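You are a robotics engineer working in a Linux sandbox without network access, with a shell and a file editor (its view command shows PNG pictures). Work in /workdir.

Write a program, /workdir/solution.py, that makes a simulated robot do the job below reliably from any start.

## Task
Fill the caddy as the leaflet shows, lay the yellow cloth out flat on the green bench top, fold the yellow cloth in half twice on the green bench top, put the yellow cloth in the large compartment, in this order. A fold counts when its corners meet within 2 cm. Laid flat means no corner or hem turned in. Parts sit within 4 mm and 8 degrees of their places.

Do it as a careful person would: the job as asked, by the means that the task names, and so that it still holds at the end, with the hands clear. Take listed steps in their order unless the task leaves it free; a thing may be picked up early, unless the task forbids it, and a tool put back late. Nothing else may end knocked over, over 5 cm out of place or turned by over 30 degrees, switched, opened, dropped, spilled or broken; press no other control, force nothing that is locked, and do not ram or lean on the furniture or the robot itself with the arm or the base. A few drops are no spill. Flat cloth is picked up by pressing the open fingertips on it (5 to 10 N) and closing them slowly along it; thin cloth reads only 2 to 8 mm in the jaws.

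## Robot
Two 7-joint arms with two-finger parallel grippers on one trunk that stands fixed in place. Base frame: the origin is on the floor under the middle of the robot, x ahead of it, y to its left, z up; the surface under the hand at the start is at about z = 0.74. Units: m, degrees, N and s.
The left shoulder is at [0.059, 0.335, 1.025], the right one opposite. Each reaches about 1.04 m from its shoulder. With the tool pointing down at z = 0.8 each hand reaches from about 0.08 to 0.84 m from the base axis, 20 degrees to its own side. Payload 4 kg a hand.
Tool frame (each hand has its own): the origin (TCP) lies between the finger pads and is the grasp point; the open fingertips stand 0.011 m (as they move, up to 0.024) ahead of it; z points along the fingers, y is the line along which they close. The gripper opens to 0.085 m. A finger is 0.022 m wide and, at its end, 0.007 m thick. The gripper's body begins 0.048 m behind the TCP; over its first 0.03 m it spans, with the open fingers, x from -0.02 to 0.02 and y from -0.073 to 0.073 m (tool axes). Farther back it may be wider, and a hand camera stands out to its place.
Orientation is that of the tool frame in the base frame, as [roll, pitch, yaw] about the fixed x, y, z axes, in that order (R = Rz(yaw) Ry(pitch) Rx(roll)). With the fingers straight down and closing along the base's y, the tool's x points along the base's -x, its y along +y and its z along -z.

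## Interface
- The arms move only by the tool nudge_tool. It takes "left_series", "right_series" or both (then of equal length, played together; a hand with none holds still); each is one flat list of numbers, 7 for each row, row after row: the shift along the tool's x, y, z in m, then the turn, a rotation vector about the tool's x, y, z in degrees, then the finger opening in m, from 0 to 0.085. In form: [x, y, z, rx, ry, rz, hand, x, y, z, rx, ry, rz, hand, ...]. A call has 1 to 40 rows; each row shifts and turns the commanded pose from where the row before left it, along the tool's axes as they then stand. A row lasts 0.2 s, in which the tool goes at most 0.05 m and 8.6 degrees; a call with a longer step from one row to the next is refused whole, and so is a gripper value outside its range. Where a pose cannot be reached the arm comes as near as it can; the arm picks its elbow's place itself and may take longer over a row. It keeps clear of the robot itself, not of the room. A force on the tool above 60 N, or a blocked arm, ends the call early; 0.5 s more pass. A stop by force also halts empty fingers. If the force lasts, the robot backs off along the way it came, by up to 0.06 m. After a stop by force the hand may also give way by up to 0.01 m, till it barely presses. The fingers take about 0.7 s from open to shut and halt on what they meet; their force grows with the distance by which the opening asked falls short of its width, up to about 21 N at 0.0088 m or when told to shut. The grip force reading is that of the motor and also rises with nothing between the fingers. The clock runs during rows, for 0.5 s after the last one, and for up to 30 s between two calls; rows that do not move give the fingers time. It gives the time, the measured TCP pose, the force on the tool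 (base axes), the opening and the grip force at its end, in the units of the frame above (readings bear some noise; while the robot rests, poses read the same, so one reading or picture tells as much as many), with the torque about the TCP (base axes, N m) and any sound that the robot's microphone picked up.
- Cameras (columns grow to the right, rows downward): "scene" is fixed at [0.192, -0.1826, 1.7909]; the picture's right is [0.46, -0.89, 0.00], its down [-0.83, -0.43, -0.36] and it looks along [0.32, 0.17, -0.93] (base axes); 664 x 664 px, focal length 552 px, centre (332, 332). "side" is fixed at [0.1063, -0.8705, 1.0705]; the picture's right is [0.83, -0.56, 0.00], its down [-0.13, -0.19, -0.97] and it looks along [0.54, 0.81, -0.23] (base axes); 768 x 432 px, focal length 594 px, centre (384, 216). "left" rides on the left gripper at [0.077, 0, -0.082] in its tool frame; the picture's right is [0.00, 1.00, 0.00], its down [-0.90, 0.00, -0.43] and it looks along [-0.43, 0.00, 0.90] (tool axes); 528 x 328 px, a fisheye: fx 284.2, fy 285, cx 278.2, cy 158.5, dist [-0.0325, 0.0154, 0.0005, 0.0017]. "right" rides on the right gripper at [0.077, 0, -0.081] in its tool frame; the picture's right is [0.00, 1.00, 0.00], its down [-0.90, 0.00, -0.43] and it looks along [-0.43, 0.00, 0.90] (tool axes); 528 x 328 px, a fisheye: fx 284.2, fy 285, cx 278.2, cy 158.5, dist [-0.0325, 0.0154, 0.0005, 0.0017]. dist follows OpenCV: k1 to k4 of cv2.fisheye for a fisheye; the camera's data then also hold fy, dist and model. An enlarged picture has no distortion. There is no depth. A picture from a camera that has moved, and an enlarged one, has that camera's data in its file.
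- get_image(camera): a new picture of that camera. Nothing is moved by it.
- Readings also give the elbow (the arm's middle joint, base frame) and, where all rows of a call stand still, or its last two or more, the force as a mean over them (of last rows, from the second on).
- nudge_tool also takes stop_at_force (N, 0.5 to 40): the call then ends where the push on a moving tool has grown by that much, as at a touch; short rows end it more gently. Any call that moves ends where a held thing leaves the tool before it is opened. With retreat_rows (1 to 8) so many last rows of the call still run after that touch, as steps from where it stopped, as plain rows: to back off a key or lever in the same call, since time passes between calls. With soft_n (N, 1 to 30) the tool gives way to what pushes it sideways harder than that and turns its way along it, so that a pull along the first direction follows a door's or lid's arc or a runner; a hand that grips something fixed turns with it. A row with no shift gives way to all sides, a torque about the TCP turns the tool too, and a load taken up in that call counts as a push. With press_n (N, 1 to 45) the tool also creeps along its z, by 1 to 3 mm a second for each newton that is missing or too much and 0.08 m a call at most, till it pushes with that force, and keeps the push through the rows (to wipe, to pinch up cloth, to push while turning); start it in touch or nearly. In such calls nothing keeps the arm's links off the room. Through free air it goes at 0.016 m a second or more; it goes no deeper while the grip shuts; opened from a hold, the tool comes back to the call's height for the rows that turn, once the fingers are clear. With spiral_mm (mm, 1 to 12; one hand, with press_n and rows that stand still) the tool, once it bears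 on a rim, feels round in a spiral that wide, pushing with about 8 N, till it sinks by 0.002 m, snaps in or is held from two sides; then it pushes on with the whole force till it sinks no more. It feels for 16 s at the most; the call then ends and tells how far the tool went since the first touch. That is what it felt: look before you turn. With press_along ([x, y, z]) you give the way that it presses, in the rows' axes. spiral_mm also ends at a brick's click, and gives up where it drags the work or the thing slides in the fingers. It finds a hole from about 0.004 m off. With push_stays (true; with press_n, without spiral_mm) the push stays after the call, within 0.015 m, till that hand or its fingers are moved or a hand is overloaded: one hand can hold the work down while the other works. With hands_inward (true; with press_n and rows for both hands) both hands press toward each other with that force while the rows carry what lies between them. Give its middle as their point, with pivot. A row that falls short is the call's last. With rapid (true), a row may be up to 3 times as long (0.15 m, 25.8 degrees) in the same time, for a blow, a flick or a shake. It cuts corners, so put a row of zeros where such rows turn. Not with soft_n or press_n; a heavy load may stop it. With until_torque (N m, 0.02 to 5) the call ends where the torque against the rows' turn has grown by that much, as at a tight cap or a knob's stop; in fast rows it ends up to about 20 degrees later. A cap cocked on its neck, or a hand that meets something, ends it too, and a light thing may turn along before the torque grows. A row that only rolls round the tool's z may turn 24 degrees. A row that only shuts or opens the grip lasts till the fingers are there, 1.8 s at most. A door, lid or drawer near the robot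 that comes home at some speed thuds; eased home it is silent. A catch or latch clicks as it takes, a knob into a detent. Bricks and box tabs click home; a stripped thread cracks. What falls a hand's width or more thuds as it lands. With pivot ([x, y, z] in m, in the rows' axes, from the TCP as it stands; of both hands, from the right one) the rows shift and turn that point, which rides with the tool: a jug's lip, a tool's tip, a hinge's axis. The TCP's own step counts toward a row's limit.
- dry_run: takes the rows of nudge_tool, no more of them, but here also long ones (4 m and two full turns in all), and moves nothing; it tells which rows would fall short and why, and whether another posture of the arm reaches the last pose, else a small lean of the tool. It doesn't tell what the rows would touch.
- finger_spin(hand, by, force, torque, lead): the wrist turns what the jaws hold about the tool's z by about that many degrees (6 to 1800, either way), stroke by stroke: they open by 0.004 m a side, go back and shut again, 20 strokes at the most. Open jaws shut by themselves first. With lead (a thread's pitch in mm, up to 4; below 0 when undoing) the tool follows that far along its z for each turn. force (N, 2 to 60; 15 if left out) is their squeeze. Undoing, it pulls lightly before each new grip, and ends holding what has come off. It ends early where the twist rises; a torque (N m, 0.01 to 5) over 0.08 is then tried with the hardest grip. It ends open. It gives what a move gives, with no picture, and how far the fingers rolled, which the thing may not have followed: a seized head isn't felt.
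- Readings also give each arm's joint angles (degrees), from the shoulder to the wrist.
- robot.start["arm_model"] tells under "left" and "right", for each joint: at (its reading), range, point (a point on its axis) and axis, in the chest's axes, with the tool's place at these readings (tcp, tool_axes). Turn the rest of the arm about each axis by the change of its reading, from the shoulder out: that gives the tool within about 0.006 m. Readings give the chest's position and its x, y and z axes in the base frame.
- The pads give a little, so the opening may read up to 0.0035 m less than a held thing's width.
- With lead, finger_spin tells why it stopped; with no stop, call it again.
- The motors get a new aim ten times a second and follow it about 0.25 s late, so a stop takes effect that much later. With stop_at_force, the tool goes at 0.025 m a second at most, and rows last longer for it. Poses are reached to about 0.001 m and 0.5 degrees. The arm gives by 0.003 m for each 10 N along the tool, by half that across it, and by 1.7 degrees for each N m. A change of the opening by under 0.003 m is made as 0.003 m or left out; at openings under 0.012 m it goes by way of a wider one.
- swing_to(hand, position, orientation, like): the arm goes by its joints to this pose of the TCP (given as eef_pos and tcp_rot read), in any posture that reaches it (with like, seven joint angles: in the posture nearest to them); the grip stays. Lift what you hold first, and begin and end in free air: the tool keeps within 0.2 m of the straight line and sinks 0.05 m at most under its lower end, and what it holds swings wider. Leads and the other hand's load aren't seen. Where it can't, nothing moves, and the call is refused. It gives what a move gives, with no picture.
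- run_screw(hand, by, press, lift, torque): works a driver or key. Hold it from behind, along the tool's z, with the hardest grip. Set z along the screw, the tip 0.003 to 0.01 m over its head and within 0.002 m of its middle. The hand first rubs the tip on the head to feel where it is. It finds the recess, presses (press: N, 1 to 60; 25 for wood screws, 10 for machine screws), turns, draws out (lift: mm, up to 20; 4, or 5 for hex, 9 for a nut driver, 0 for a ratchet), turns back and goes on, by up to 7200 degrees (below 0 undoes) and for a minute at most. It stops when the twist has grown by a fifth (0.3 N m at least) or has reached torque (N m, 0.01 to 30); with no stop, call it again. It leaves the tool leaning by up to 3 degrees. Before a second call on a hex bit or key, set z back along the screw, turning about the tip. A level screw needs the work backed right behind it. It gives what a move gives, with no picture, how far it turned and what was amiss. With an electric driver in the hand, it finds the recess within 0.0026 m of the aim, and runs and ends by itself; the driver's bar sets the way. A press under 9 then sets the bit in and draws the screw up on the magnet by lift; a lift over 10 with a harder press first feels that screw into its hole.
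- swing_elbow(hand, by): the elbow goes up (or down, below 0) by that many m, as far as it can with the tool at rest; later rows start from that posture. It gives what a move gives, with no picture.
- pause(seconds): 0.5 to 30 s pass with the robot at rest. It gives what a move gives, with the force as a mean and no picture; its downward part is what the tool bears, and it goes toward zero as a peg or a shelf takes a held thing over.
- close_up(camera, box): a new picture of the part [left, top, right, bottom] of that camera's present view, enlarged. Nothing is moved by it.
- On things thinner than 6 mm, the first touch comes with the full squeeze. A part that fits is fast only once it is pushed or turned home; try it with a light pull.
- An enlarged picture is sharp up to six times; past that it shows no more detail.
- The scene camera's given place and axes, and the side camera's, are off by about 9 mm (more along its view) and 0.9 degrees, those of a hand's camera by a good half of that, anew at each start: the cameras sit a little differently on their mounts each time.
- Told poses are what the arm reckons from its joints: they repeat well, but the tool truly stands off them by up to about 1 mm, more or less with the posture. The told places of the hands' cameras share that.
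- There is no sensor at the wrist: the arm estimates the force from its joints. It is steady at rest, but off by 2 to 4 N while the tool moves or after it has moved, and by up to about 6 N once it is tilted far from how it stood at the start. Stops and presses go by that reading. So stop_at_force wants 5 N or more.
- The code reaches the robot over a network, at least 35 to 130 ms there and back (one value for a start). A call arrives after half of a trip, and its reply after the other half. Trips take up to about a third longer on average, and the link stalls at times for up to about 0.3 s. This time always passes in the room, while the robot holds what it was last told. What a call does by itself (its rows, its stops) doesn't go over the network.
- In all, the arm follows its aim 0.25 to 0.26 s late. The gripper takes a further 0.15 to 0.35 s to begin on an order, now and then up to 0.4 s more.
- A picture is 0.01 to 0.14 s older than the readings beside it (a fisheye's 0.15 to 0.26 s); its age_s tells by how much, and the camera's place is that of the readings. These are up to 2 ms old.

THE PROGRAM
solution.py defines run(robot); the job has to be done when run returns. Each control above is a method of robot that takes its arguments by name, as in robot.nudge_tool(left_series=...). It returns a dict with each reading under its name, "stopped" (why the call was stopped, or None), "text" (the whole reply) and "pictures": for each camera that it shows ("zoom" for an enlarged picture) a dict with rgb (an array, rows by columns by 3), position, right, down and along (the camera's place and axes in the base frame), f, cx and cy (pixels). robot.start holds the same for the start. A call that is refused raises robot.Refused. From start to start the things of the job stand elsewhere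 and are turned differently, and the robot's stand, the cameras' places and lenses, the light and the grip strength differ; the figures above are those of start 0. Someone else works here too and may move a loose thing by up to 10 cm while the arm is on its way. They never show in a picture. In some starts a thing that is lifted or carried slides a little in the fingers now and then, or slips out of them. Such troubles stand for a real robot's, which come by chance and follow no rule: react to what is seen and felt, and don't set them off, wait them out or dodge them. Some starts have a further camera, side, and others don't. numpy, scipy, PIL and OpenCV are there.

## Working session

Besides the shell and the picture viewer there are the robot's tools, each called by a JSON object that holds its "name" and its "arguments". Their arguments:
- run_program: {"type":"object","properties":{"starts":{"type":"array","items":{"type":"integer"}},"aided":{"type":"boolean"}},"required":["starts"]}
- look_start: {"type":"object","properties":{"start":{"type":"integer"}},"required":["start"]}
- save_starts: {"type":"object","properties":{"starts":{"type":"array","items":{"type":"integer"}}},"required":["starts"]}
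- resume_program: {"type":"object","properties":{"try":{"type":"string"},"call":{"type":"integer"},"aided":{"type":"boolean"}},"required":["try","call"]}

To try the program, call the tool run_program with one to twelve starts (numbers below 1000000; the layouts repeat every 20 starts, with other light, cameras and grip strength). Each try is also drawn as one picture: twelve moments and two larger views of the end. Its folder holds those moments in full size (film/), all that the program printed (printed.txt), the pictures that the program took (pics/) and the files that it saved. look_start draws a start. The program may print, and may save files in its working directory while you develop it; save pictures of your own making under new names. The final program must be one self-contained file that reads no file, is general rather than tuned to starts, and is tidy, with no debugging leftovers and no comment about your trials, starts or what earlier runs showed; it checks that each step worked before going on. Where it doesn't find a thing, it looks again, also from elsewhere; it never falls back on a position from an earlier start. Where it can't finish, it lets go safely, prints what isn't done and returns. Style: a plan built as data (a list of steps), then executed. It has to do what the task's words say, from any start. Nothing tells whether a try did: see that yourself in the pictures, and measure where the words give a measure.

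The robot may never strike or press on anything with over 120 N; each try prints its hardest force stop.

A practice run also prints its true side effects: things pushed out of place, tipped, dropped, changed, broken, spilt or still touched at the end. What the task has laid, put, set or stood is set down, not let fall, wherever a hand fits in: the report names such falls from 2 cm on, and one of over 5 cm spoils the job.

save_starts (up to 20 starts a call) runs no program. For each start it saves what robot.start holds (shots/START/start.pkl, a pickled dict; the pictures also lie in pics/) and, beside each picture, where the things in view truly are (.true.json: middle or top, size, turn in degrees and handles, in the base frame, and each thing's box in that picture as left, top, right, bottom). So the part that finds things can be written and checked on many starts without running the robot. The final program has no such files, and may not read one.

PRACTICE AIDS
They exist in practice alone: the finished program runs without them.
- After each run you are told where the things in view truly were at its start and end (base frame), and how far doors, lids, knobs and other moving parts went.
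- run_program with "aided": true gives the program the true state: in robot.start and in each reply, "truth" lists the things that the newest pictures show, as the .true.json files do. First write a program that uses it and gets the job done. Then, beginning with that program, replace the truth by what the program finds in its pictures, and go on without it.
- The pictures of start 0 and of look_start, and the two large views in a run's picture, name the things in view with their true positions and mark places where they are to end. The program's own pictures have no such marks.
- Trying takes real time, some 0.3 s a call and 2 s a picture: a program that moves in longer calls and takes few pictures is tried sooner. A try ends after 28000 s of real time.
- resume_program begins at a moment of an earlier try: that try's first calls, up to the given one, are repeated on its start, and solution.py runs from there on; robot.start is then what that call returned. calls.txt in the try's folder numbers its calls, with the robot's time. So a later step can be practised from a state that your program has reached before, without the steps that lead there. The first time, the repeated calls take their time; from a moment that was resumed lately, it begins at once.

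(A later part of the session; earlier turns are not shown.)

```bash
cd /workdir/dev && cat src/75_holds.py src/70_sheet.py
```

```text
# ---------------------------------------------------------------- holding and laying cloth

NIP_DEPTH = 0.034


def nod(angle):
    return turn_matrix(np.radians([0.0, angle, 0.0]))


@dataclass(frozen=True)
class Nip:
    """Where cloth is pinched up: the fingers meet at `point`, closing along `inward`, toward the cloth's body.

    With `still` at 1 the inner finger rests and the outer one goes the whole `span`; at 0 both go alike.
    In the air `inward` is turned by `slant` from the way that the cloth hangs.
    """
    point: np.ndarray
    inward: np.ndarray
    slant: float = 0.0
    span: float = 0.044
    still: float = 1.0
    wad: tuple = (0.0009, 0.025)    # the openings that tell of a good hold
    floor: float = 0.0              # height of what the cloth lies on
    roll: float = 0.0               # how far the fingers lean to point inward
    press: float = 8.0              # the push on the fingertips

    @staticmethod
    def at_corner(corner, slant=0.0):
        return Nip(corner.tip + NIP_DEPTH * corner.inward, corner.inward, slant)

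    @staticmethod
    def at_hem(edge, inward):
        return Nip(edge + 0.056 * inward, inward)

    @staticmethod
    def at_crease(point, inward, least, press):
        return Nip(point, inward, span=0.042, still=0.0, wad=(least, 0.009), press=press)


@dataclass(frozen=True)
class Hold:
    """A hand at a Nip; `facing` (1 or -1) picks the side that its camera is on, `pitch` leans it that way."""
    arm: Arm
    nip: Nip
    facing: int
    pitch: float

    def pose(self, point, height, turn, opening):
        axes = turn @ spin(90 * self.facing) @ nod(self.pitch) @ FINGERS_DOWN
        height += 0.008 * abs(toward(self.pitch)[1])
        return Pose.from_axes(at_height(point, BENCH + height) - fingertip(opening) * axes[:, 2], axes)

    def on_bench(self, height, opening=0.0):
        nip = self.nip
        point = nip.point - nip.inward * nip.still * opening / 2
        height += nip.floor + abs(toward(nip.roll)[1]) * (opening / 2 + 0.007)
        return self.pose(point, height, spin(bearing(nip.inward)) @ nod(-nip.roll), opening)

    def in_lane(self, lane, offset, stage, face, opening=0.0):
        back, aside, height, sag, roll = stage
        turn = spin(lane.yaw) @ nod(sag) @ spin(face * self.nip.slant) @ nod(-roll) @ spin(90 - 90 * face)
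        return self.pose(lane.place([back, aside + face * offset]), height, turn, opening)


@dataclass(frozen=True)
class Lay:
    """How held cloth is laid in a lane, a Spot at the hands' last place that points along the trailing cloth.

    A stage of the `course` is: distance back along the lane, distance aside, height, slope of the cloth,
    lean of the fingers on it.
    """
    hang: float             # length of what trails from the fingers
    width: float
    course: tuple
    face: int = 1           # -1 lays it other face up, so that the creases of the pinch curl up and can be wiped out
    hoist: bool = False     # whether it has to hang clear before it is carried off

    @property
    def parting(self):
        *_, low, _, roll = self.course[-1]
        return (-0.0008 * roll, 0, low + 0.033, 0, roll), (-0.0008 * roll - 0.005, 0, 0.11, 0, roll / 2)

    def ground(self):
        """Points round where the cloth will rest, and round all that it and the hands sweep."""
        def rim(front, back, half):
            return np.vstack([block(np.linspace(front, back, 7), (-half, half), [0.0]),
                              block((front, back), np.linspace(-half, half, 7), [0.0])])[:, :2]
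        back, aside, *_, roll = np.array(self.course).T
        return rim(-0.04, self.hang, self.width / 2), rim(-0.04 - 0.002 * roll[-1], back[0], self.width / 2 + aside.max())


@dataclass(frozen=True)
class Move:
    """Cloth taken up by one or two Holds `gap` apart, the first on the left as seen along it, and laid in a lane."""
    holds: tuple
    gap: float
    lay: Lay
    lane: Spot

    def poses(self, stage, opening=0.0):
        return {hold.arm: hold.in_lane(self.lane, side * self.gap / 2, stage, self.lay.face, opening)
                for hold, side in zip(self.holds, (1, -1))}

    def over_nips(self, height, opening=0.0):
        return {hold.arm: hold.on_bench(height, opening) for hold in self.holds}

    def approach(self):
        """Poses between the pinch and the head of the lane."""
        lay, nips = self.lay, [hold.nip for hold in self.holds]
        first, last = np.mean([nip.point for nip in nips], 0), self.lane.place(lay.course[0][:2])
        yaw = bearing(-across(nips[0].point - nips[1].point) if len(nips) > 1 else nips[0].inward)
        share = min(0.5, 0.03 / length(last - first)) if lay.hoist else 0.5
        midway = Spot(first + share * (last - first), yaw + share * wrap(self.lane.yaw + 90 - 90 * lay.face - yaw))
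        height = lay.course[0][2] * (1.0 if lay.hoist else 0.86)
        return [replace(self, lane=midway, lay=replace(lay, face=1)).poses((0, 0, height, 70, 75))]

    def resembles(self, other):
        return (self.lay.course == other.lay.course and length(self.lane.xy - other.lane.xy) < 0.08
                and abs(wrap(self.lane.yaw - other.lane.yaw)) < 13
                and [(hold.arm, hold.facing) for hold in self.holds] == [(hold.arm, hold.facing) for hold in other.holds])

    def keys(self):
        return [self.over_nips(0.05), *self.approach(), *map(self.poses, self.lay.course + self.lay.parting)]


class Tow(Move):
    """A Move in which the cloth is never lifted clear, so that its layers stay as they lie."""

    def approach(self):
        first, last = self.holds[0].nip.point, self.lane.place(self.lay.course[0][:2])
        share = min(0.45, 0.1 / length(last - first))
        return [replace(self, lane=Spot(first + part * (last - first), bearing(first - last)))
                .poses((0, *self.lay.course[0][1:])) for part in (share, 1 - share)]


def arms_gap(postures):
    """The least distance between two arms' forearms and hands, given {arm: joints}."""
    bodies = []
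    for arm, joints in postures.items():
        tip, axes, points, _ = arm.forward(joints)
        wrist = tip - arm.links[2] * axes[:, 2]
        centres = np.vstack([tip + HAND_BALLS[:, :3] @ axes.T, np.linspace(wrist, points[3], 6)])
        bodies.append((centres, np.concatenate([HAND_BALLS[:, 3], np.full(6, 0.08)])))
    (ones, radii), (others, more) = bodies
    return float(np.min(length(ones[:, None] - others) - radii[:, None] - more))


class Planner:
    """Finds hands and lanes for cloth."""

    PITCHES = (0, 10, -10, 20, -20)

    def __init__(self, place):
        self.place, self.bench = place, place.bench
        self.barred = []                # the Moves that the arms turned out not to manage

    def room(self, points):
        return self.bench.room(points, but=self.bench.cloth)

    def holds(self, arm, nip):
        """The Holds that an arm can take at a Nip, with their postures, the plainest first."""
        fingers = nip.point + np.outer([-nip.span * (1 + nip.still) / 2, nip.span * (1 - nip.still) / 2], nip.inward)
        room = self.bench.compartment_room(fingers) if nip.floor else self.room(fingers)
        if min(room.min() - 0.02, self.bench.inset(fingers).min() - 0.005) < 0:
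            return []
        holds = (Hold(arm, nip, facing, pitch) for pitch in self.PITCHES for facing in (1, -1))
        return [(hold, joints) for hold in holds if (joints := arm.posture(hold.on_bench(0.0))) is not None
                and arm.posture(hold.on_bench(0.06, nip.span)) is not None]

    def crews(self, nips, clearance=0.015):
        """Ways to share Nips out among the hands: each a list of (Hold, posture), the plainest first."""
        crews = []
        for arms in itertools.permutations(self.place.arms, len(nips)):
            if arms[0].sign * (nips[0].point - nips[-1].point)[1] < 0:
                continue
            for crew in itertools.product(*(self.holds(arm, nip) for arm, nip in zip(arms, nips))):
                gap = arms_gap({hold.arm: joints for hold, joints in crew}) if len(crew) > 1 else 1.0
                if gap > clearance:
                    twist = sum(abs(np.degrees(joints[6])) for _, joints in crew)
                    crews.append((sum(abs(hold.pitch) for hold, _ in crew) + twist / 40 - 200 * min(gap, 0.05), crew))
        return [crew for _, crew in sorted(crews, key=lambda pair: pair[0])]

    def lanes(self, holds, gap, lay, home):
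        """Lanes with room for a Lay, within the arms' reach and near `home`, the best first: (cost, Lay, lane)."""
        grid = block(np.arange(0.2, 0.86, 0.02), np.arange(-0.4, 0.66, 0.03), [0.0])[:, :2]
        if len(holds) > 1:
            yaws = [(turn + 90 - 90 * holds[0].arm.sign * lay.face, abs(turn) / 400) for turn in range(-36, 37, 12)]
        else:
            yaws = [(bearing(lay.face * holds[0].nip.inward) + turn, abs(turn) / 3000) for turn in range(-180, 180, 15)]
        rest, sweep = lay.ground()
        lanes = []
        for yaw, cost in yaws:
            turned = Move(holds, gap, lay, Spot(np.zeros(2), yaw))
            resting, swept = (grid[:, None] + turned.lane.place(points) for points in (rest, sweep))
            room = np.minimum(self.room(swept).min(1), self.bench.inset(resting).min(1))
            if len(holds) == 1:
                room = np.minimum(room, self.bench.inset(grid + turned.lane.place(lay.course[0][:2])) - 0.09)
            spare = np.min([arm.spare_reach(at_height(grid, 0.0) + pose.pos - arm.links[2] * pose.axes[:, 2])
                            for stage in lay.course + lay.parting for arm, pose in turned.poses(stage).items()], 0)
            cost += length(resting.mean(1) - home) + 4 * np.maximum(0.04 - room, 0) + 4 * np.maximum(0.04 - spare, 0)
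            lanes += [(cost[k], lay, Spot(grid[k], yaw)) for k in np.flatnonzero((room > 0.005) & (spare > 0.01))]
        lanes.sort(key=lambda lane: lane[0])
        return lanes[:8] + lanes[8:200:12]

    @staticmethod
    def feasible(move, postures):
        """Whether the arms get through a Move, given {arm: joints} over its Nips."""
        state = {arm: (pose, postures[arm]) for arm, pose in move.over_nips(0.0).items()}
        for poses in move.keys():
            for arm, goal in poses.items():
                state[arm] = arm.wind(state[arm][1], state[arm][0], goal, short=True)
                if state[arm][0] is None or arm.posture(goal, 5) is None:
                    return False
            if len(state) > 1 and arms_gap({arm: joints for arm, (_, joints) in state.items()}) < 0.0:
                return False
        return True

    def move(self, nips, gap, lanes, kind=Move):
        """The best Move for these Nips into one of the `lanes(holds)`, or None."""
        options = []
        for rank, crew in enumerate(self.crews(nips)[:6 if len(nips) > 1 else 14]):
            holds = tuple(hold for hold, _ in crew)
            postures = {hold.arm: hold.arm.arrival(hold.on_bench(0.06), CRUISE, joints) for hold, joints in crew}
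            options += [(cost + 0.03 * rank, kind(holds, gap, lay, lane), postures) for cost, lay, lane in lanes(holds)]
        options.sort(key=lambda option: option[0])
        return next((move for _, move, postures in options
                     if not any(map(move.resembles, self.barred)) and self.feasible(move, postures)), None)

    def move_home(self, nips, gap, lay, home):
        return self.move(nips, gap, lambda holds: self.lanes(holds, gap, lay, home))
# ---------------------------------------------------------------- the cloth as it is seen

CLOTH_SIDE = 0.293
STEP = 0.001


@dataclass(frozen=True)
class Corner:
    """A bend of the outline; `trust` is the chance that it is one of the cloth's own corners."""
    index: int
    tip: np.ndarray
    inward: np.ndarray
    angle: float
    trust: float


@dataclass(frozen=True)
class Lack:
    """A point that the cloth should reach and does not, by `depth`; `inward` leads from it to the cloth.

    It is `ruffled` where shadows tell that what is turned in lies on top.
    """
    point: np.ndarray
    inward: np.ndarray
    depth: float
    ruffled: bool


class Sheet:
    """The cloth's outline, as points one STEP apart that run anticlockwise."""

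    def __init__(self, chart, line):
        self.chart = chart
        line = ndimage.gaussian_filter1d(line, 1.2, axis=0, mode="wrap")
        line = line if np.sum(cross2(line, np.roll(line, -1, 0))) > 0 else line[::-1]
        run = np.concatenate([[0.0], np.cumsum(length(np.diff(line, axis=0)))])
        self.line = np.stack([np.interp(np.arange(0, run[-1], STEP), run, values) for values in line.T], -1)
        self.patch = Patch(chart, chart.filled(self.line))
        self.cover = area(self.line) / CLOTH_SIDE ** 2
        self.spot, self.size = bounding(self.line)
        self.unseen = self.line[chart.read(chart.gaps(~chart.seen), self.line) < 0.003]
        self.corners = self.find_corners()

    def stretch(self, index, first, last):
        """The points from `first` to `last` metres along the outline, counted from an index."""
        steps = np.linspace(first, last, int(abs(last - first) / STEP) + 1) / STEP
        return self.line[(index + np.int32(np.round(steps))) % len(self.line)]

    def angles(self, reach):
        """The inner angle at each point, taken this far to both sides."""
        ahead, behind = (np.roll(self.line, way * int(reach / STEP), 0) - self.line for way in (-1, 1))
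        return np.degrees(np.arctan2(cross2(ahead, behind), np.sum(ahead * behind, -1))) % 360

    def find_corners(self):
        angles = {reach: self.angles(reach / 1000) for reach in (4, 8, 9, 28, 45)}
        sharp = angles[9] + angles[28]
        peaks = np.flatnonzero((sharp == ndimage.minimum_filter1d(sharp, 41, mode="wrap")) & (angles[28] < 145))
        corners = []
        for index in peaks:
            sides = [self.stretch(index, way * 0.004, way * 0.03) for way in (1, -1)]
            inward = unit(sum(unit(side[-1] - side[0]) for side in sides))
            tip = self.line[index] - 0.0015 * inward
            misshapen = (0.04 * max(angles[45][index] - 95, 0) + 0.04 * max(angles[4][index] - 95, 0)
                         + 0.145 * max(88 - angles[8][index], 0))
            trust = 1 / (1 + np.exp(misshapen + self.roundness(index, tip)))
            corners.append(Corner(index, tip, inward, angles[28][index], float(trust)))
        return corners

    @cached_property
    def shading(self):
        """The cloth's brightness and how steeply that changes, unmixed with what lies around it."""
        inner = np.float32(self.patch.gaps + 1.0 < -0.002)
        fine, coarse = (cv2.GaussianBlur(self.chart.light * inner, (0, 0), blur)
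                        / (cv2.GaussianBlur(inner, (0, 0), blur) + 1e-3) for blur in (1.0, 2.0))
        return fine, np.hypot(*np.gradient(coarse))

    def near(self, point, radius, inset):
        """Points round a point that lie this far within the outline."""
        disc = block(*[np.arange(-radius, radius, 0.002)] * 2, [0.0])[:, :2]
        return point + disc[(length(disc) < radius) & (self.patch.gap(point + disc) < -inset)]

    def roundness(self, index, tip):
        """The log odds that a corner is made by a fold, which darkens and shines toward its edge, and not by two hems."""
        (light, slope), chart = self.shading, self.chart
        shade, sheen = [], []
        for way in (1, -1):
            edge = self.stretch(index, way * 0.004, way * 0.026)
            inward = way * across(unit(edge[-1] - edge[0]))
            shade.append(abs(np.mean(chart.read(light, edge + 0.0025 * inward) - chart.read(light, edge + 0.007 * inward))))
            sheen.append(np.mean(chart.read(chart.blue, edge + 0.002 * inward) - chart.read(chart.blue, edge + 0.006 * inward)))
        near = self.near(tip, 0.036, 0.0025)
        wavy = np.sqrt(np.mean(chart.read(slope, near) ** 2)) if len(near) else 1.0
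        return 7.0 + np.log([max(shade) + 0.01, max(*sheen, 0.0) + 0.02, wavy + 0.002]) @ (0.7, 1.36, 0.86)

    def straight(self, corner, way):
        """How far the outline runs on from a corner before it bends off."""
        points = self.stretch(corner.index, 0.0, way * 1.1 * CLOTH_SIDE)
        onward = np.sum(unit(points[35:-20] - points[0]) * unit(points[55:] - points[35:-20]), -1)
        return STEP * (45 + np.argmax(np.append(onward < 0.9, True)))

    def hem_point(self, corner, way, run):
        """A point of the hem this far from a corner, and the way into the cloth there."""
        edge = self.stretch(corner.index, way * (run - 0.015), way * (run + 0.005))
        return edge[-6], way * across(unit(edge[-1] - edge[0]))

    def fitted(self, size):
        """The Spot of the rectangle of this size that holds the outline and follows most of it."""
        def misses(x):
            gaps = spot_of(x).gap(self.line[::3], size)
            return np.where(gaps > 0, 2 * gaps, gaps)
        start = [*self.spot.xy, np.radians(self.spot.yaw)]
        return spot_of(least_squares(misses, start, loss="soft_l1", f_scale=0.002, x_scale=0.01).x)

    def lacks(self, size):
        """Where the outline falls short of a rectangle's of this size, the worst place first."""
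        tips = self.fitted(size).place(np.multiply(size, [(-0.5, -0.5), (0.5, -0.5), (0.5, 0.5), (-0.5, 0.5)]))
        sides = list(zip(tips, np.roll(tips, -1, 0)))
        points = np.vstack([np.linspace(start, end, 20, endpoint=False) for start, end in sides])
        inwards = [toward(bearing(end - start) + (90 if k else 45)) for start, end in sides for k in range(20)]
        depths, nearest = cKDTree(self.line).query(points)
        depths *= self.patch.gap(points) > 0
        lacks = []
        for k in np.argsort(-depths - 0.003 * (np.arange(80) % 20 == 0)):
            if all(length(points[k] - lack.point) > 0.1 for lack in lacks):
                inward = unit(self.line[nearest[k]] - points[k] + 0.008 * inwards[k])
                near = self.near(self.line[nearest[k]], 0.04, 0.002)
                ruffled = len(near) > 0 and np.percentile(self.chart.read(self.shading[1], near), 97) > 0.016
                lacks.append(Lack(points[k], inward, float(depths[k]), ruffled))
        return lacks
```

```bash
cd /workdir/dev && cat src/10_motion.py
```

```text
"""Fill a shoe care caddy, then spread, fold and stow its cloth, with two arms."""
import itertools
from dataclasses import dataclass, field, replace
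from functools import cached_property
from typing import Callable

import cv2
import numpy as np
from scipy import ndimage
from scipy.optimize import least_squares, minimize
from scipy.spatial import cKDTree
from scipy.spatial.transform import Rotation

SIDES = ("left", "right")
UP = np.array([0.0, 0.0, 1.0])
BENCH = 0.74
WIDE_OPEN = 0.085


class Trouble(Exception):
    """A step cannot go on as planned."""


class Mishap(Exception):
    """Something went amiss that a fresh look and another go can mend."""


# ---------------------------------------------------------------- geometry

def unit(vector):
    vector = np.asarray(vector, float)
    return vector / (np.linalg.norm(vector, axis=-1, keepdims=True) + 1e-12)


def length(vector):
    return np.linalg.norm(vector, axis=-1)


def wrap(angle, period=360.0):
    return (angle + period / 2) % period - period / 2


def bearing(vector):
    return float(np.degrees(np.arctan2(vector[1], vector[0])))


def toward(angle):
    return np.array([np.cos(np.radians(angle)), np.sin(np.radians(angle))])


def across(vector):
    """The vector turned a quarter turn to the left."""
    vector = np.asarray(vector)
    return np.stack([-vector[..., 1], vector[..., 0]], -1)


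def cross2(a, b):
    return a[..., 0] * b[..., 1] - a[..., 1] * b[..., 0]


def at_height(points, z):
    points = np.asarray(points, float)[..., :2]
    return np.concatenate([points, np.broadcast_to(z, points.shape[:-1])[..., None]], -1)


def spin(angle):
    c, s = toward(angle)
    return np.array([[c, -s, 0.0], [s, c, 0.0], [0.0, 0.0, 1.0]])


def turn_matrix(rotvec):
    return cv2.Rodrigues(np.asarray(rotvec, float))[0]


def turn_vector(matrix):
    return Rotation.from_matrix(matrix).as_rotvec()


def block(xs, ys, zs):
    """The corners of a box."""
    return np.array(list(itertools.product(xs, ys, zs)))


@dataclass(frozen=True)
class Spot:
    """A place and a turn on the level."""
    xy: np.ndarray
    yaw: float = 0.0

    def place(self, points):
        points = np.asarray(points, float)
        size = points.shape[-1]
        return points @ spin(self.yaw)[:size, :size].T + at_height(self.xy, 0.0)[:size]

    def local(self, points):
        return (np.asarray(points)[..., :2] - self.xy) @ spin(self.yaw)[:2, :2]

    def gap(self, points, size):
        """How far points lie outside a rectangle of this size that stands here."""
        over = np.abs(self.local(points)) - np.asarray(size[:2]) / 2
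        return length(np.maximum(over, 0.0)) + np.minimum(over.max(-1), 0.0)


FINGERS_DOWN = np.diag([-1.0, 1.0, -1.0])


@dataclass(frozen=True)
class Pose:
    """A tool pose: the hand's camera looks along `heading`; `lean` tips the tool about the base's x and y."""
    pos: np.ndarray
    heading: float = 0.0
    lean: np.ndarray = field(default_factory=lambda: np.zeros(2))

    @property
    def axes(self):
        return turn_matrix(np.radians([*self.lean, 0.0])) @ spin(self.heading) @ FINGERS_DOWN

    @staticmethod
    def from_axes(pos, axes):
        pivot = np.cross(-UP, axes[:, 2])
        lean = unit(pivot) * np.arctan2(length(pivot), -axes[2, 2])
        upright = turn_matrix(-lean) @ axes
        return Pose(np.array(pos, float), bearing(-upright[:, 0]), np.degrees(lean[:2]))

    def shifted(self, shift):
        return replace(self, pos=self.pos + shift)

    def at(self, z):
        return replace(self, pos=at_height(self.pos, z))

    def blend(self, other, share):
        return Pose(self.pos + share * (other.pos - self.pos),
                    self.heading + share * (other.heading - self.heading),
                    self.lean + share * (other.lean - self.lean))


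def lean_toward(direction, angle):
    """The lean that swings the fingertips toward a level direction."""
    return -across(unit(np.asarray(direction)[:2])) * angle


def fingertip(opening):
    """How far the fingertips stand ahead of the TCP."""
    return np.sqrt(0.0605 ** 2 - (opening / 2 - 0.0052) ** 2) - 0.0367


# Balls (x, y, z, radius in the tool frame) that stand for the fingers, the gripper, its camera and the wrist.
HAND_BALLS = np.array([(0, 0.025, 0, 0.025), (0, -0.025, 0, 0.025), (0, 0.04, -0.05, 0.035), (0, -0.04, -0.05, 0.035),
                       (0, 0, -0.11, 0.05), (0.077, 0, -0.095, 0.035), (0, 0, -0.22, 0.09)])


def with_tips_at(point, heading, lean=np.zeros(2), opening=0.0):
    """The pose that has the point midway between the fingertips."""
    pose = Pose(np.asarray(point, float), heading, lean)
    return pose.shifted(-fingertip(opening) * pose.axes[:, 2])


# ---------------------------------------------------------------- arms

class Arm:
    """One arm's kinematics, its commanded pose and its latest readings."""

    ELBOW_CHOICES = (-30, -10, -50, 10, -70, 30)

    def __init__(self, side, start):
        self.side = side
        self.sign = 1.0 if side == "left" else -1.0
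        model = start["arm_model"][side]
        chest, origin = np.array(start["chest axes"]).T, np.array(start["chest position"])
        self.reference = np.radians(model["at"])
        self.limits = np.radians(model["range"])
        self.points = np.array(model["point"]) @ chest.T + origin
        self.pivots = unit(np.array(model["axis"]) @ chest.T)
        self.tcp = chest @ model["tcp"] + origin
        self.tool = Rotation.from_matrix(chest @ np.array(model["tool_axes"]).T).as_matrix()
        tip, self.straight_axes, joints, _ = self.forward(np.zeros(7))
        self.shoulder = at_height(joints[0], joints[1][2])
        self.links = np.diff([joints[1][2], joints[3][2], joints[5][2], tip[2]])
        self.room = lambda pose: 1.0
        self.take_readings(start)
        self.aim = self.pose
        self.opening = min(self.width, WIDE_OPEN)

    def take_readings(self, reply):
        axes = Rotation.from_euler("xyz", reply[f"{self.side}_tcp_rot"], degrees=True).as_matrix()
        self.pose = Pose.from_axes(reply[f"{self.side}_eef_pos"], axes)
        self.joints = np.radians(reply[f"{self.side}_joint angles"])
        self.width = reply[f"{self.side}_grip_width"]
        self.force = np.array(reply.get(f"{self.side}_mean force", reply[f"{self.side}_contact_force"]))

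    def forward(self, joints):
        turn, shift, points, pivots = np.eye(3), np.zeros(3), [], []
        for angle, point, pivot in zip(joints - self.reference, self.points, self.pivots):
            points.append(turn @ point + shift)
            pivots.append(turn @ pivot)
            step = turn_matrix(pivot * angle)
            shift = shift + turn @ (point - step @ point)
            turn = turn @ step
        return turn @ self.tcp + shift, turn @ self.tool, np.array(points), np.array(pivots)

    def settle(self, joints, pose):
        """The nearest joint angles that give the pose, or None."""
        goal = pose.axes
        for _ in range(12):
            tip, axes, points, pivots = self.forward(joints)
            error = np.concatenate([pose.pos - tip, 0.3 * cv2.Rodrigues(goal @ axes.T)[0].ravel()])
            if length(error) < 3e-4:
                return joints
            jacobian = np.vstack([np.cross(pivots, tip - points).T, 0.3 * pivots.T])
            step = jacobian.T @ np.linalg.solve(jacobian @ jacobian.T + 1e-5 * np.eye(6), error)
            joints = joints + step * min(1.0, 0.4 / np.abs(step).max())
        return None

    def margin(self, joints):
        """Degrees left to the nearest joint limit."""
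        return float(np.degrees(np.minimum(joints - self.limits[:, 0], self.limits[:, 1] - joints).min()))

    def posture_with(self, pose, elbow):
        """Joint angles for a pose with the third joint at about `elbow` degrees, or None."""
        upper, fore, hand = self.links
        reach = pose.pos - hand * pose.axes[:, 2] - self.shoulder
        bend = (reach @ reach - upper ** 2 - fore ** 2) / (2 * upper * fore)
        if abs(bend) > 0.995:
            return None
        q3, q4 = np.radians(elbow), np.arccos(bend)
        out, aside, along = fore * np.sin(q4) * np.cos(q3), fore * np.sin(q4) * np.sin(q3), upper + fore * bend
        if abs(reach[2]) > np.hypot(out, along):
            return None
        q2 = np.arccos(reach[2] / np.hypot(out, along)) - np.arctan2(out, along)
        ahead = out * np.cos(q2) + along * np.sin(q2)
        q1 = np.arctan2(aside, ahead) - self.sign * np.arctan2(reach[1], reach[0])
        joints = np.array([q1, q2, q3, q4, 0.0, 0.0, 0.0])
        wrist = self.straight_axes @ self.forward(joints)[1].T @ pose.axes @ self.straight_axes.T
        joints[4:] = (self.sign * np.arctan2(wrist[1, 2], wrist[0, 2]), np.arccos(np.clip(wrist[2, 2], -1, 1)),
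                      self.sign * np.arctan2(wrist[2, 1], -wrist[2, 0]))
        return self.settle(joints, pose)

    def posture(self, pose, margin=8.0):
        """Comfortable joint angles for a pose that is clear of the room, or None."""
        if self.room(pose) < 0.004:
            return None
        for elbow in self.ELBOW_CHOICES:
            joints = self.posture_with(pose, elbow)
            if joints is not None and self.margin(joints) >= margin:
                return joints
        return None

    def follow(self, joints, poses, margin=3.0):
        """The joint angles after running through the poses, or None where a joint runs out."""
        for pose in poses:
            joints = self.settle(joints, pose)
            if joints is None or self.margin(joints) < margin:
                return None
        return joints

    def wind(self, joints, start, goal, short=False):
        """The goal with its heading unwrapped for a straight move from start, and the joints there."""
        least = wrap(goal.heading - start.heading)
        for change in (least,) if short else (least, least - np.copysign(360.0, least)):
            end = replace(goal, heading=start.heading + change)
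            count = 1 + int(max(length(end.pos - start.pos) / 0.08, abs(change) / 30,
                                length(end.lean - start.lean) / 20))
            poses = [start.blend(end, (k + 1) / count) for k in range(count)]
            reached = self.follow(joints, poses, min(3.0, self.margin(joints)))
            if reached is not None and min(map(self.room, poses)) > min(0.0, self.room(start) - 0.002):
                return end, reached
        return None, None

    def run_through(self, route):
        """The joint angles after going along these straight legs from where the arm is, or None."""
        pose, joints = self.aim, self.joints
        for goal in route:
            pose, joints = self.wind(joints, pose, goal)
            if pose is None:
                return None
        return joints

    def can_run(self, route):
        return self.run_through(route) is not None

    def arrival(self, goal, height, otherwise):
        """The joint angles with which the arm would get to a goal by one of its routes."""
        return next((joints for route in self.routes(goal, height) if (joints := self.run_through(route)) is not None),
                    otherwise)

    @property
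    def strained(self):
        """Whether the elbow or the wrist has wandered far from its comfortable posture."""
        return abs(np.degrees(self.joints[2]) - self.ELBOW_CHOICES[0]) > 38 or abs(np.degrees(self.joints[4])) > 100

    def spare_reach(self, wrists):
        """How far places of the wrist lie within its reach."""
        distance = length(wrists - self.shoulder)
        return np.minimum(self.links[:2].sum() - distance, distance - 0.29)

    def around(self, azimuth, radius, z):
        return at_height(self.shoulder[:2] + radius * toward(azimuth), z)

    def raised(self, pose, height):
        """The pose at this height or more, drawn toward the middle of the arm's range as far as its reach needs."""
        pose = pose.at(max(pose.pos[2], height))
        middle = Pose(self.around(bearing(pose.pos - self.shoulder), 0.5, pose.pos[2]), pose.heading)
        options = (pose.blend(middle, share) for share in (0.0, 0.1, 0.2, 0.4, 0.7))
        return next((option for option in options if self.posture(option) is not None), middle)

    def routes(self, goal, height):
        """Ways to a goal that cross over at this height or more, the plainest first."""
        start = self.aim
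        up, over = self.raised(start, height), self.raised(goal, height)
        yield [up, over, goal]
        azimuth = np.mean([bearing(pose.pos - self.shoulder) for pose in (start, goal)])
        middle = self.around(azimuth, 0.5, max(height, min(up.pos[2], over.pos[2])))
        for heading in (start.heading, goal.heading, self.sign * 140):
            yield [up, Pose(middle, heading), over, goal]
        for share in (0.5, 0.0):
            yield [replace(up, lean=up.lean * share), Pose(middle, self.sign * 140), over, goal]


def eased(count):
    """Shares of a move after each of its rows, starting and ending gently."""
    ramp = np.arange(1, count + 1)
    speed = np.minimum(np.minimum(ramp, ramp[::-1]) / 2.5, 1.0)
    return np.cumsum(speed) / speed.sum()


def rows_needed(start, goal, speed):
    steps = max(length(goal.pos - start.pos) / (0.2 * speed),
                (abs(goal.heading - start.heading) + length(goal.lean - start.lean)) / 8.0)
    return next(n for n in itertools.count(max(1, int(steps))) if np.diff(eased(n), prepend=0).max() * steps <= 1)


def as_rows(start, track):
    """The rows of a series that lead from a pose through [(pose, opening), ...]."""
    rows = []
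    for pose, opening in track:
        axes = start.axes
        rows += [*(axes.T @ (pose.pos - start.pos)), *np.degrees(turn_vector(axes.T @ pose.axes)),
                 min(max(opening, 0.0), WIDE_OPEN)]
        start = pose
    return [round(float(value), 6) for value in rows]


def let_slip(stopped):
    """Whether a move was stopped because something left the fingers."""
    return bool(stopped) and "left the tool" in stopped


class Rig:
    """The robot's controls, in base-frame poses."""

    def __init__(self, robot):
        self.robot = robot
        self.arms = {side: Arm(side, robot.start) for side in SIDES}
        self.left, self.right = self.arms["left"], self.arms["right"]

    def other(self, arm):
        return self.right if arm is self.left else self.left

    def call(self, control, **arguments):
        try:
            reply = getattr(self.robot, control)(**arguments)
        except self.robot.Refused as refusal:
            for arm in self.arms.values():
                arm.aim = arm.pose
            raise Mishap(f"a move was refused ({refusal})") from refusal
        for arm in self.arms.values():
            arm.take_readings(reply)
        return reply

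    def rest(self, seconds=0.5):
        self.call("pause", seconds=seconds)

    def play(self, tracks, **options):
        """Runs {arm: [(pose, opening), ...]} row by row; returns why it stopped, or None."""
        total = len(next(iter(tracks.values())))
        size = int(np.ceil(total / np.ceil(total / 40)))
        for first in range(0, total, size):
            series = {}
            for arm, track in tracks.items():
                series[f"{arm.side}_series"] = as_rows(arm.aim, track[first:first + size])
                arm.aim, arm.opening = track[first:first + size][-1]
            stopped = self.call("nudge_tool", **series, **options)["stopped"]
            for arm in tracks:
                off = np.degrees(length(turn_vector(arm.aim.axes.T @ arm.pose.axes)))
                if stopped or "press_n" in options or length(arm.aim.pos - arm.pose.pos) > 0.008 or off > 3:
                    arm.aim = arm.pose
            if stopped:
                return stopped
        return None

    def gets_through(self, keys):
        """Whether the robot itself sees nothing against running the hands through [{arm: pose}, ...]."""
        series = {f"{arm.side}_series": as_rows(arm.aim, [(poses[arm], 0.0) for poses in keys]) for arm in keys[0]}
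        try:
            log('  dry',t:=self.robot.dry_run(**series)["text"]); return "fall short" not in t
            return "fall short" not in self.robot.dry_run(**series)["text"]
        except self.robot.Refused:
            log('  dry refused')
            return True

    def move(self, routes, speed=0.2, openings=None, still=0, short=False, **options):
        """Moves {arm: [poses]} along straight legs, the arms in step; returns why it stopped, or None.

        Unless `short`, a hand turns the long way round where its wrist needs that.
        """
        openings = {arm: (openings or {}).get(arm, arm.opening) for arm in routes}
        tracks = {arm: [] for arm in routes}
        last = {arm: (arm.aim, arm.joints) for arm in routes}
        for goals in zip(*routes.values()):
            legs = {}
            for arm, goal in zip(routes, goals):
                start, joints = last[arm]
                last[arm] = arm.wind(joints, start, goal, short)
                if last[arm][0] is None:
                    log('  unreachable?',arm.side,goal.pos,round(goal.heading),goal.lean.round())
                    last[arm] = replace(goal, heading=start.heading + wrap(goal.heading - start.heading)), joints
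                legs[arm] = (start, last[arm][0])
            count = max(rows_needed(start, goal, speed) for start, goal in legs.values())
            for arm, (start, goal) in legs.items():
                tracks[arm] += [(start.blend(goal, share), openings[arm]) for share in eased(count)]
        for track in tracks.values():
            track += track[-1:] * still
        return self.play(tracks, **options)

    def go(self, arm, *poses, opening=None, **options):
        return self.move({arm: poses}, openings=None if opening is None else {arm: opening}, **options)

    def grip(self, openings, rows=1):
        """Changes the openings {arm: opening} in so many rows, with the tools at rest."""
        self.play({arm: [(arm.aim, value) for value in np.linspace(arm.opening, opening, rows + 1)[1:]]
                   for arm, opening in openings.items()})

    def feel(self, arm, goal, expected):
        """Moves toward a goal till the tool touches; a touch above the height expected is felt for once more."""
        for _ in range(2):
            touched = self.go(arm, goal, speed=0.03, stop_at_force=7)
            if not touched or arm.pose.pos[2] < expected + 0.002:
                break
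        return bool(touched)

    def bear_down(self, arm, poses, newtons):
        """Runs through poses, one a row, while pressing straight down."""
        down = [float(value) for value in -arm.aim.axes[2]]
        self.play({arm: [(pose, arm.opening) for pose in poses]}, press_n=newtons, press_along=down)

    def swing(self, arm, pose, joints):
        """Goes by the joints to a pose, in the posture given."""
        angles = Rotation.from_matrix(pose.axes).as_euler("xyz", degrees=True)
        reply = self.call("swing_to", hand=arm.side, position=[float(v) for v in pose.pos],
                          orientation=[float(v) for v in angles], like=[float(v) for v in np.degrees(joints)])
        arm.aim = arm.pose if reply["stopped"] or length(arm.pose.pos - pose.pos) > 0.008 else pose
        return reply["stopped"]

    def travel(self, arm, goal, height, **options):
        """Rises to a height, crosses over and comes down to the goal."""
        route = next(filter(arm.can_run, arm.routes(goal, height)), None)
        if route is None:
            raise Mishap(f"the {arm.side} arm finds no way to {np.round(goal.pos, 3)}")
        return self.go(arm, *route, **options)

    def trim(self, arm, goal):
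        """Takes out what the measured pose is off from the goal."""
        for _ in range(3):
            shift, turn = goal.pos - arm.pose.pos, goal.axes @ arm.pose.axes.T
            if length(shift) < 4e-4 and length(turn_vector(turn)) < np.radians(0.15):
                break
            aim = Pose.from_axes(arm.aim.pos + 0.8 * shift, turn_matrix(0.8 * turn_vector(turn)) @ arm.aim.axes)
            self.play({arm: [(aim, arm.opening)] * 2})
```

```bash
cd /workdir/dev && cat src/50_workplace.py; cat summ.py hist.py stows.py gal2.py lastn.sh sub.py
```

```text
# ---------------------------------------------------------------- the arms at the bench

CRUISE = BENCH + 0.13


class Workplace:
    """The arms, their cameras and what these have shown of the bench."""

    def __init__(self, robot):
        self.rig = Rig(robot)
        self.arms = list(self.rig.arms.values())
        self.eyes = {arm: Eye(self.rig, arm) for arm in self.arms}
        self.bench = None

    @staticmethod
    def stations(arm, shift=(0.0, 0.0)):
        """Poses from which an arm sees its half of the bench, the inner one first."""
        targets = [at_height(np.add((0.5, arm.sign * y), shift), BENCH) for y in (0.16, 0.5)]
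        return [viewing_pose(target, 0.47, arm.sign * 90, -16) for target in targets]

    def reach(self, arm, pose, **options):
        """Takes an empty hand to a pose, by the joints where rows cannot get it there."""
        for _ in range(2):
            if any(map(arm.can_run, arm.routes(pose, CRUISE))):
                stopped = self.rig.travel(arm, pose, CRUISE, **options)
            elif (joints := arm.posture(pose, 3)) is None:
                raise Mishap(f"the {arm.side} arm does not reach {np.round(pose.pos, 3)}")
            else:
                self.rig.go(arm, arm.raised(arm.aim, CRUISE), **options)
                stopped = self.rig.swing(arm, pose, joints)
            if not stopped and length(arm.pose.pos - pose.pos) < 0.01:
                return
            if stopped and not let_slip(stopped):
                break
        raise Mishap(f"the {arm.side} hand did not get to {np.round(pose.pos, 3)}")

    def park(self, arm):
        """Takes a hand out of the way and eases its arm's posture."""
        home = Pose(arm.around(arm.sign * 47, 0.40, 1.02), arm.sign * 110)
        if length(arm.aim.pos - home.pos) > 0.02:
            self.reach(arm, home, speed=0.24)
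        if arm.strained:
            log('  relax',arm.side,np.degrees(arm.joints).round())
            self.rig.swing(arm, home, arm.posture(home))

    def withdraw(self, arm):
        """Opens the fingers a little and draws them back from what they held."""
        self.rig.grip({arm: arm.width + 0.007}, 2)
        self.rig.go(arm, arm.aim.shifted(-0.045 * arm.aim.axes[:, 2]), speed=0.12)

    def put_down(self):
        """Lowers whatever a hand still holds till it rests, and lets go of it."""
        for arm in self.arms:
            if arm.opening < 0.001 < arm.width:
                low = arm.aim.at(min(arm.aim.pos[2], BENCH + 0.03))
                log('put down',arm.side,arm.width)
                self.rig.feel(arm, low, low.pos[2])
                self.withdraw(arm)

    def retire(self):
        """Lets go and parks both arms; one that the other holds up goes after it."""
        self.put_down()
        for arm in self.arms + self.arms:
            try:
                self.park(arm)
            except Mishap as mishap:
                print(f"parking: {mishap}")
                log('MISHAP parking',mishap)

    def get_ready(self):
        """Brings the arms into a known posture, calibrates their cameras and finds everything on the bench."""
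        views = []
        for arm in self.arms:
            outer = self.stations(arm)[1]
            self.rig.swing(arm, outer, arm.posture(outer))
        for arm, eye in self.eyes.items():
            shots, fingers = [], []
            for pose in self.stations(arm):
                self.reach(arm, pose, opening=WIDE_OPEN, still=3)
                shots.append((eye.picture(), arm.pose, arm.width))
                fingers += eye.finger_pictures()
            eye.calibrate(fingers, [shot[0] for shot in shots])
            views += [eye.view(*shot) for shot in shots]
        self.bench = Bench(views)
        for arm in self.arms:
            arm.room = self.bench.hand_room

    def survey(self, shift=(0.0, 0.0), but=None):
        """Looks over the whole bench again; returns the views."""
        views = []
        for arm, eye in self.eyes.items():
            self.park(self.rig.other(arm))
            for pose in self.stations(arm, shift):
                self.reach(arm, pose, opening=WIDE_OPEN, still=3, speed=0.24)
                views.append(eye.look(None))
        self.bench.update(views, but)
        return views

    def sight_caddy(self):
        """Measures anew where the caddy stands; returns a view of it."""
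        caddy = self.bench.caddy
        arm = self.rig.left if caddy.xy[1] > 0.0 else self.rig.right
        heading = arm.sign * 100 + wrap(caddy.yaw - arm.sign * 100, 180)
        for _ in range(2):
            view = self.look_at(arm, at_height(self.bench.caddy.xy, CADDY_TOP), 0.4, heading, None)
            found = fit_caddy([view], self.bench.caddy)
            log('caddy',found and offc(found))
            if found is not None:
                self.bench.caddy = found
                break
            self.survey()
        return view

    def viewpoint(self, arm, target, distance, heading):
        """A pose from which an arm sees a target from above, with about this heading, or None."""
        options = itertools.product((0, 30, -30, 60, -60, 90, -90, 135, -135, 180), (0, -15, 12, 24, 36))
        for turn, pitch in sorted(options, key=lambda option: abs(option[0]) / 6 + abs(option[1] + 5)):
            pose = viewing_pose(target, distance, heading + turn, pitch)
            if arm.posture(pose, 10) is not None:
                return pose
        return None

    def look_at(self, arm, target, distance, heading, box=MIDDLE_BOX):
        pose = self.viewpoint(arm, target, distance, heading)
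        if pose is None:
            raise Trouble(f"the {arm.side} hand cannot get a view of {np.round(target, 2)}")
        self.park(self.rig.other(arm))
        if arm.strained:
            self.park(arm)
        self.reach(arm, pose, opening=WIDE_OPEN, still=3, speed=0.24)
        return self.eyes[arm].look(box)
"""summ.py pattern : one compact block per run"""
import sys,glob,re
for d in sorted(sum([glob.glob('/workdir/runs/'+a) for a in sys.argv[1].split(',')],[])):
    out=[]; t=0
    try: L=open(d+'/log.txt').read().splitlines()
    except Exception as e: print(d,e); continue
    for l in L:
        m=re.match(r'\[(\d+)\] +(.*)',l)
        if not m: out.append('\n   !'+l[-150:]) if 'Error' in l else None; continue
        t,x=int(m[1]),m[2]
        if x.startswith('STEP'):
            k={'lay the':'\n  LAY','fold the cloth in half again':'\n  F2','fold the':'\n  F1','put the cloth':'\n  STOW'}
            n=next((v for a,v in k.items() if x[5:].startswith(a)),None)
            if n: out.append(f'{n}@{x.split()[-1]}/{t}s')
        elif x.startswith('SEE '):
            m=re.match(r'SEE (\d+) cover (\S+) size \[ *(\d+)\. +(\d+)\. *\] lacks \[(\d+).*open (\S+) top (\S+) d (.*)',x)
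            if not m: out.append(x[:60]); continue
            c=float(m[2]); D=list(map(int,m[8].split())); top=0 if m[7]=='None' else round((float(m[7])-.74)*1000)
            cur=[o for o in out if o.startswith('\n  ')][-1][3:5]
            if cur=='LA': out.append(f'[{m[1]}: {c}'+(f' lack{m[5]} min{min(D[:4])}/{min(D[4:])} h{top}' if c>0.9 else '')+']')
            elif cur=='F1': out.append(f'[{m[1]}: {m[3]}x{m[4]} gaps{sorted(D)[:2]} h{top}]')
            else: out.append(f'[{m[1]}: {m[3]}x{m[4]} max{max(D)} {D} h{top}]')
        elif x.startswith('lifted'): out.append('w'+'/'.join(str(round(float(v)*1000,1)) for v in re.findall(r'[\d.e-]+',x.split('] [')[-1])))
        elif x.startswith('fold'): out.append('trail'+x.split()[-1])
        elif re.match('toss|pair|wipe|fetch',x): out.append(x.split()[0]+('-hem' if 'hem' in x else ''))
        elif x.startswith('move') and x.endswith('face 1') and [o for o in out if o.startswith('\n  ')][-1][3:5]=='LA': out.append('same')
        elif x.startswith('SEATED'): pass
        elif re.match('MISHAP|SPOILT|TROUBLE|STOPPED|LOST|DONE|unreach|!|REC|FINAL',x): out.append('<'+x[:int(sys.argv[2]) if len(sys.argv)>2 else 70]+'>')
    print('==',d.split('/')[-1],f'{t}s',' '.join(out))
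import pickle,sys,glob,re,numpy as np
for d in sorted(glob.glob('/workdir/runs/'+sys.argv[1])):
    S,M=pickle.load(open(d+'/sheets.pkl','rb')); print('==',d[14:])
    L=open(d+'/log.txt').read().split('\n'); acts={}; k=-1
    for l in L:
        m=re.match(r'\[\d+\] SEE (\d+)',l)
        if m: k=int(m.group(1)); acts[k]=''
        elif k>=0:
            for w in ('pair','toss','wipe','fetch','fold 1','fold 2','MISHAP','SPOILT',' hem'):
                if re.match(r'\[\d+\] '+w,l) or (w==' hem' and l.endswith(w)): acts[k]+=w.strip()[:6]+' '
            m=re.search(r'face (-?1)',l)
            if m: acts[k]+='f'+m.group(1)+' '
    for i,s in enumerate(S):
        t=s['truth']
        if not t: continue
        c=np.array(t['own_corners']); mv=[m for m in M if m[0]>=s['n'] and (i+1==len(S) or m[0]<S[i+1]['n'])]
        at=[]
        for m in mv[:1]:
            for p,inw in m[1]:
                dd=np.linalg.norm(c[:,:2]-(p-0.034*inw),axis=1); at.append(str(np.argmin(dd))+('' if dd.min()<0.012 else '~') if dd.min()<0.06 else '?')
        face='A' if np.sum(c[:,0]*np.roll(c[:,1],-1)-c[:,1]*np.roll(c[:,0],-1))>0 else 'B'
        print('%2d %.2f %s z %-14s %s %s'%(i,t['lies_open'],face,' '.join('%2d'%round((v[2]-.74)*1000) for v in c),acts.get(i,''),','.join(at)))
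import pickle,sys,glob,numpy as np
from lib import *
for d in sorted(sum((glob.glob('/workdir/runs/'+a) for a in sys.argv[1:]),[])):
    try: S,M=pickle.load(open(d+'/sheets.pkl','rb'))
    except Exception: continue
    for i,s in enumerate(S[:-1]):
        t,u=s['truth'],S[i+1]['truth']
        if not t or not u: continue
        c,e=np.array(t['own_corners']),np.array(u['own_corners'])
        mv=[m for m in M if s['n']<=m[0]<S[i+1]['n']]
        if len(mv) and e[:,2].min()>0.7455 and np.ptp(c[:,:2],axis=0).max()<0.05 and np.ptp(e[:,:2],axis=0).max()<0.06:
            _,nips,xy,yaw=mv[-1]; p,inw=nips[0]
            g=lambda c:round(1000*max(length(a-b) for a in c for b in c))
            sp=bounding(S[i+1]['line'])[0]
            print(d[14:],'before',round(wrap(bearing(c[:,:2].mean(0)-p)-bearing(inw))),'after',round(wrap(bearing(e[:,:2].mean(0)-xy)-yaw)),'len',round(1000*length(e[:,:2].mean(0)-xy)),'bend',round(wrap(bearing(inw)-yaw)),'centre',(Spot(xy,yaw).local(sp.xy)*1000).round(),'gap',g(c),g(e),'chir',round(wrap(bearing(inw)-90)))
"""gal2.py run:idx,idx ... : charts with true corners"""
import sys,pickle,glob,numpy as np,cv2
from mont import mont
def draw(d,i,R=None,px=1.6):
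    S,M=pickle.load(open(glob.glob('/workdir/runs/'+d+'*')[0]+'/sheets.pkl','rb')); s=S[i]
    im=np.clip(np.float32(s['tint'])*np.array([75,100,80]),0,255).astype(np.uint8)
    c=(s['line'].min(0)+s['line'].max(0))/2; R=R or (s['line'].max(0)-s['line'].min(0)).max()/2+0.015
    k=440/(2*R); A=np.array([[s['cell']*k,0,(s['corner'][0]-c[0]+R)*k],[0,-s['cell']*k,(c[1]+R-s['corner'][1])*k]])
    im=cv2.warpAffine(im,A,(440,440),flags=cv2.INTER_CUBIC); im=np.clip((im.astype(float)-60)*1.5+40,0,255).astype(np.uint8)
    P=lambda p:(int((p[0]-c[0]+R)*k),int((c[1]+R-p[1])*k))
    if s['truth']:
        for j,p in enumerate(s['truth']['own_corners']):
            col=[(255,0,0),(0,0,255),(255,255,255),(0,0,0)][j]; cv2.circle(im,P(p),3,col,-1); cv2.putText(im,'%d:%d'%(j,round((p[2]-.74)*1000)),(5+60*j,435),0,0.5,col,1)
    for n,nips,xy,yaw in M:
        nxt=S[i+1]['n'] if i+1<len(S) else 1e9
        if s['n']<=n<nxt:
            for p,v in nips: cv2.arrowedLine(im,P(p-0.02*v),P(p+0.0*v),(255,0,255),1,tipLength=0.3)
    cv2.putText(im,'%s:%d'%(d[-3:],i),(200,14),0,0.5,(255,255,255),1)
    return im
if __name__=='__main__':
    ims=[draw(a.split(':')[0],int(i)) for a in sys.argv[2:] for i in a.split(':')[1].split(',')]
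    mont(ims,'/workdir/my/a.png',int(sys.argv[1]),440)
#!/bin/bash
# lastn.sh N pattern cols size: logs of the newest N runs and a montage of their own pictures matching pattern
cd /workdir/dev; python3 - "$@" <<'PY'
import sys,glob,pickle,os,re
from mont import mont
n=int(sys.argv[1]); pat=sys.argv[2] if len(sys.argv)>2 else ''; ims=[]
if os.path.exists('/workdir/my/a.png'): os.remove('/workdir/my/a.png')
for d in sorted(glob.glob('/workdir/runs/*'))[-n:]:
    print('==',d[14:]); print(''.join(l[:230].rstrip()+'\n' for l in open(d+'/log.txt') if not re.search(os.environ.get('SKIP','^$'),l)),end='')
    if pat and os.path.exists(d+'/shots.pkl'): ims+=[s['pic']['rgb'] for s in pickle.load(open(d+'/shots.pkl','rb')) if re.search(pat,s['cam'])]
if ims: mont(ims[-int(os.environ.get('NMAX',24)):],'/workdir/my/a.png',int(sys.argv[3]),int(sys.argv[4]))
PY
def sub(p,*pairs):
    s=open(p).read()
    for a,b in pairs:
        assert a in s,(p,a)
        s=s.replace(a,b)
    open(p,'w').write(s)
def between(p,a,b,new):
    s=open(p).read(); i=s.index(a); j=s.index(b,i+1) if b else len(s)
    open(p,'w').write(s[:i]+new+s[j:])
```

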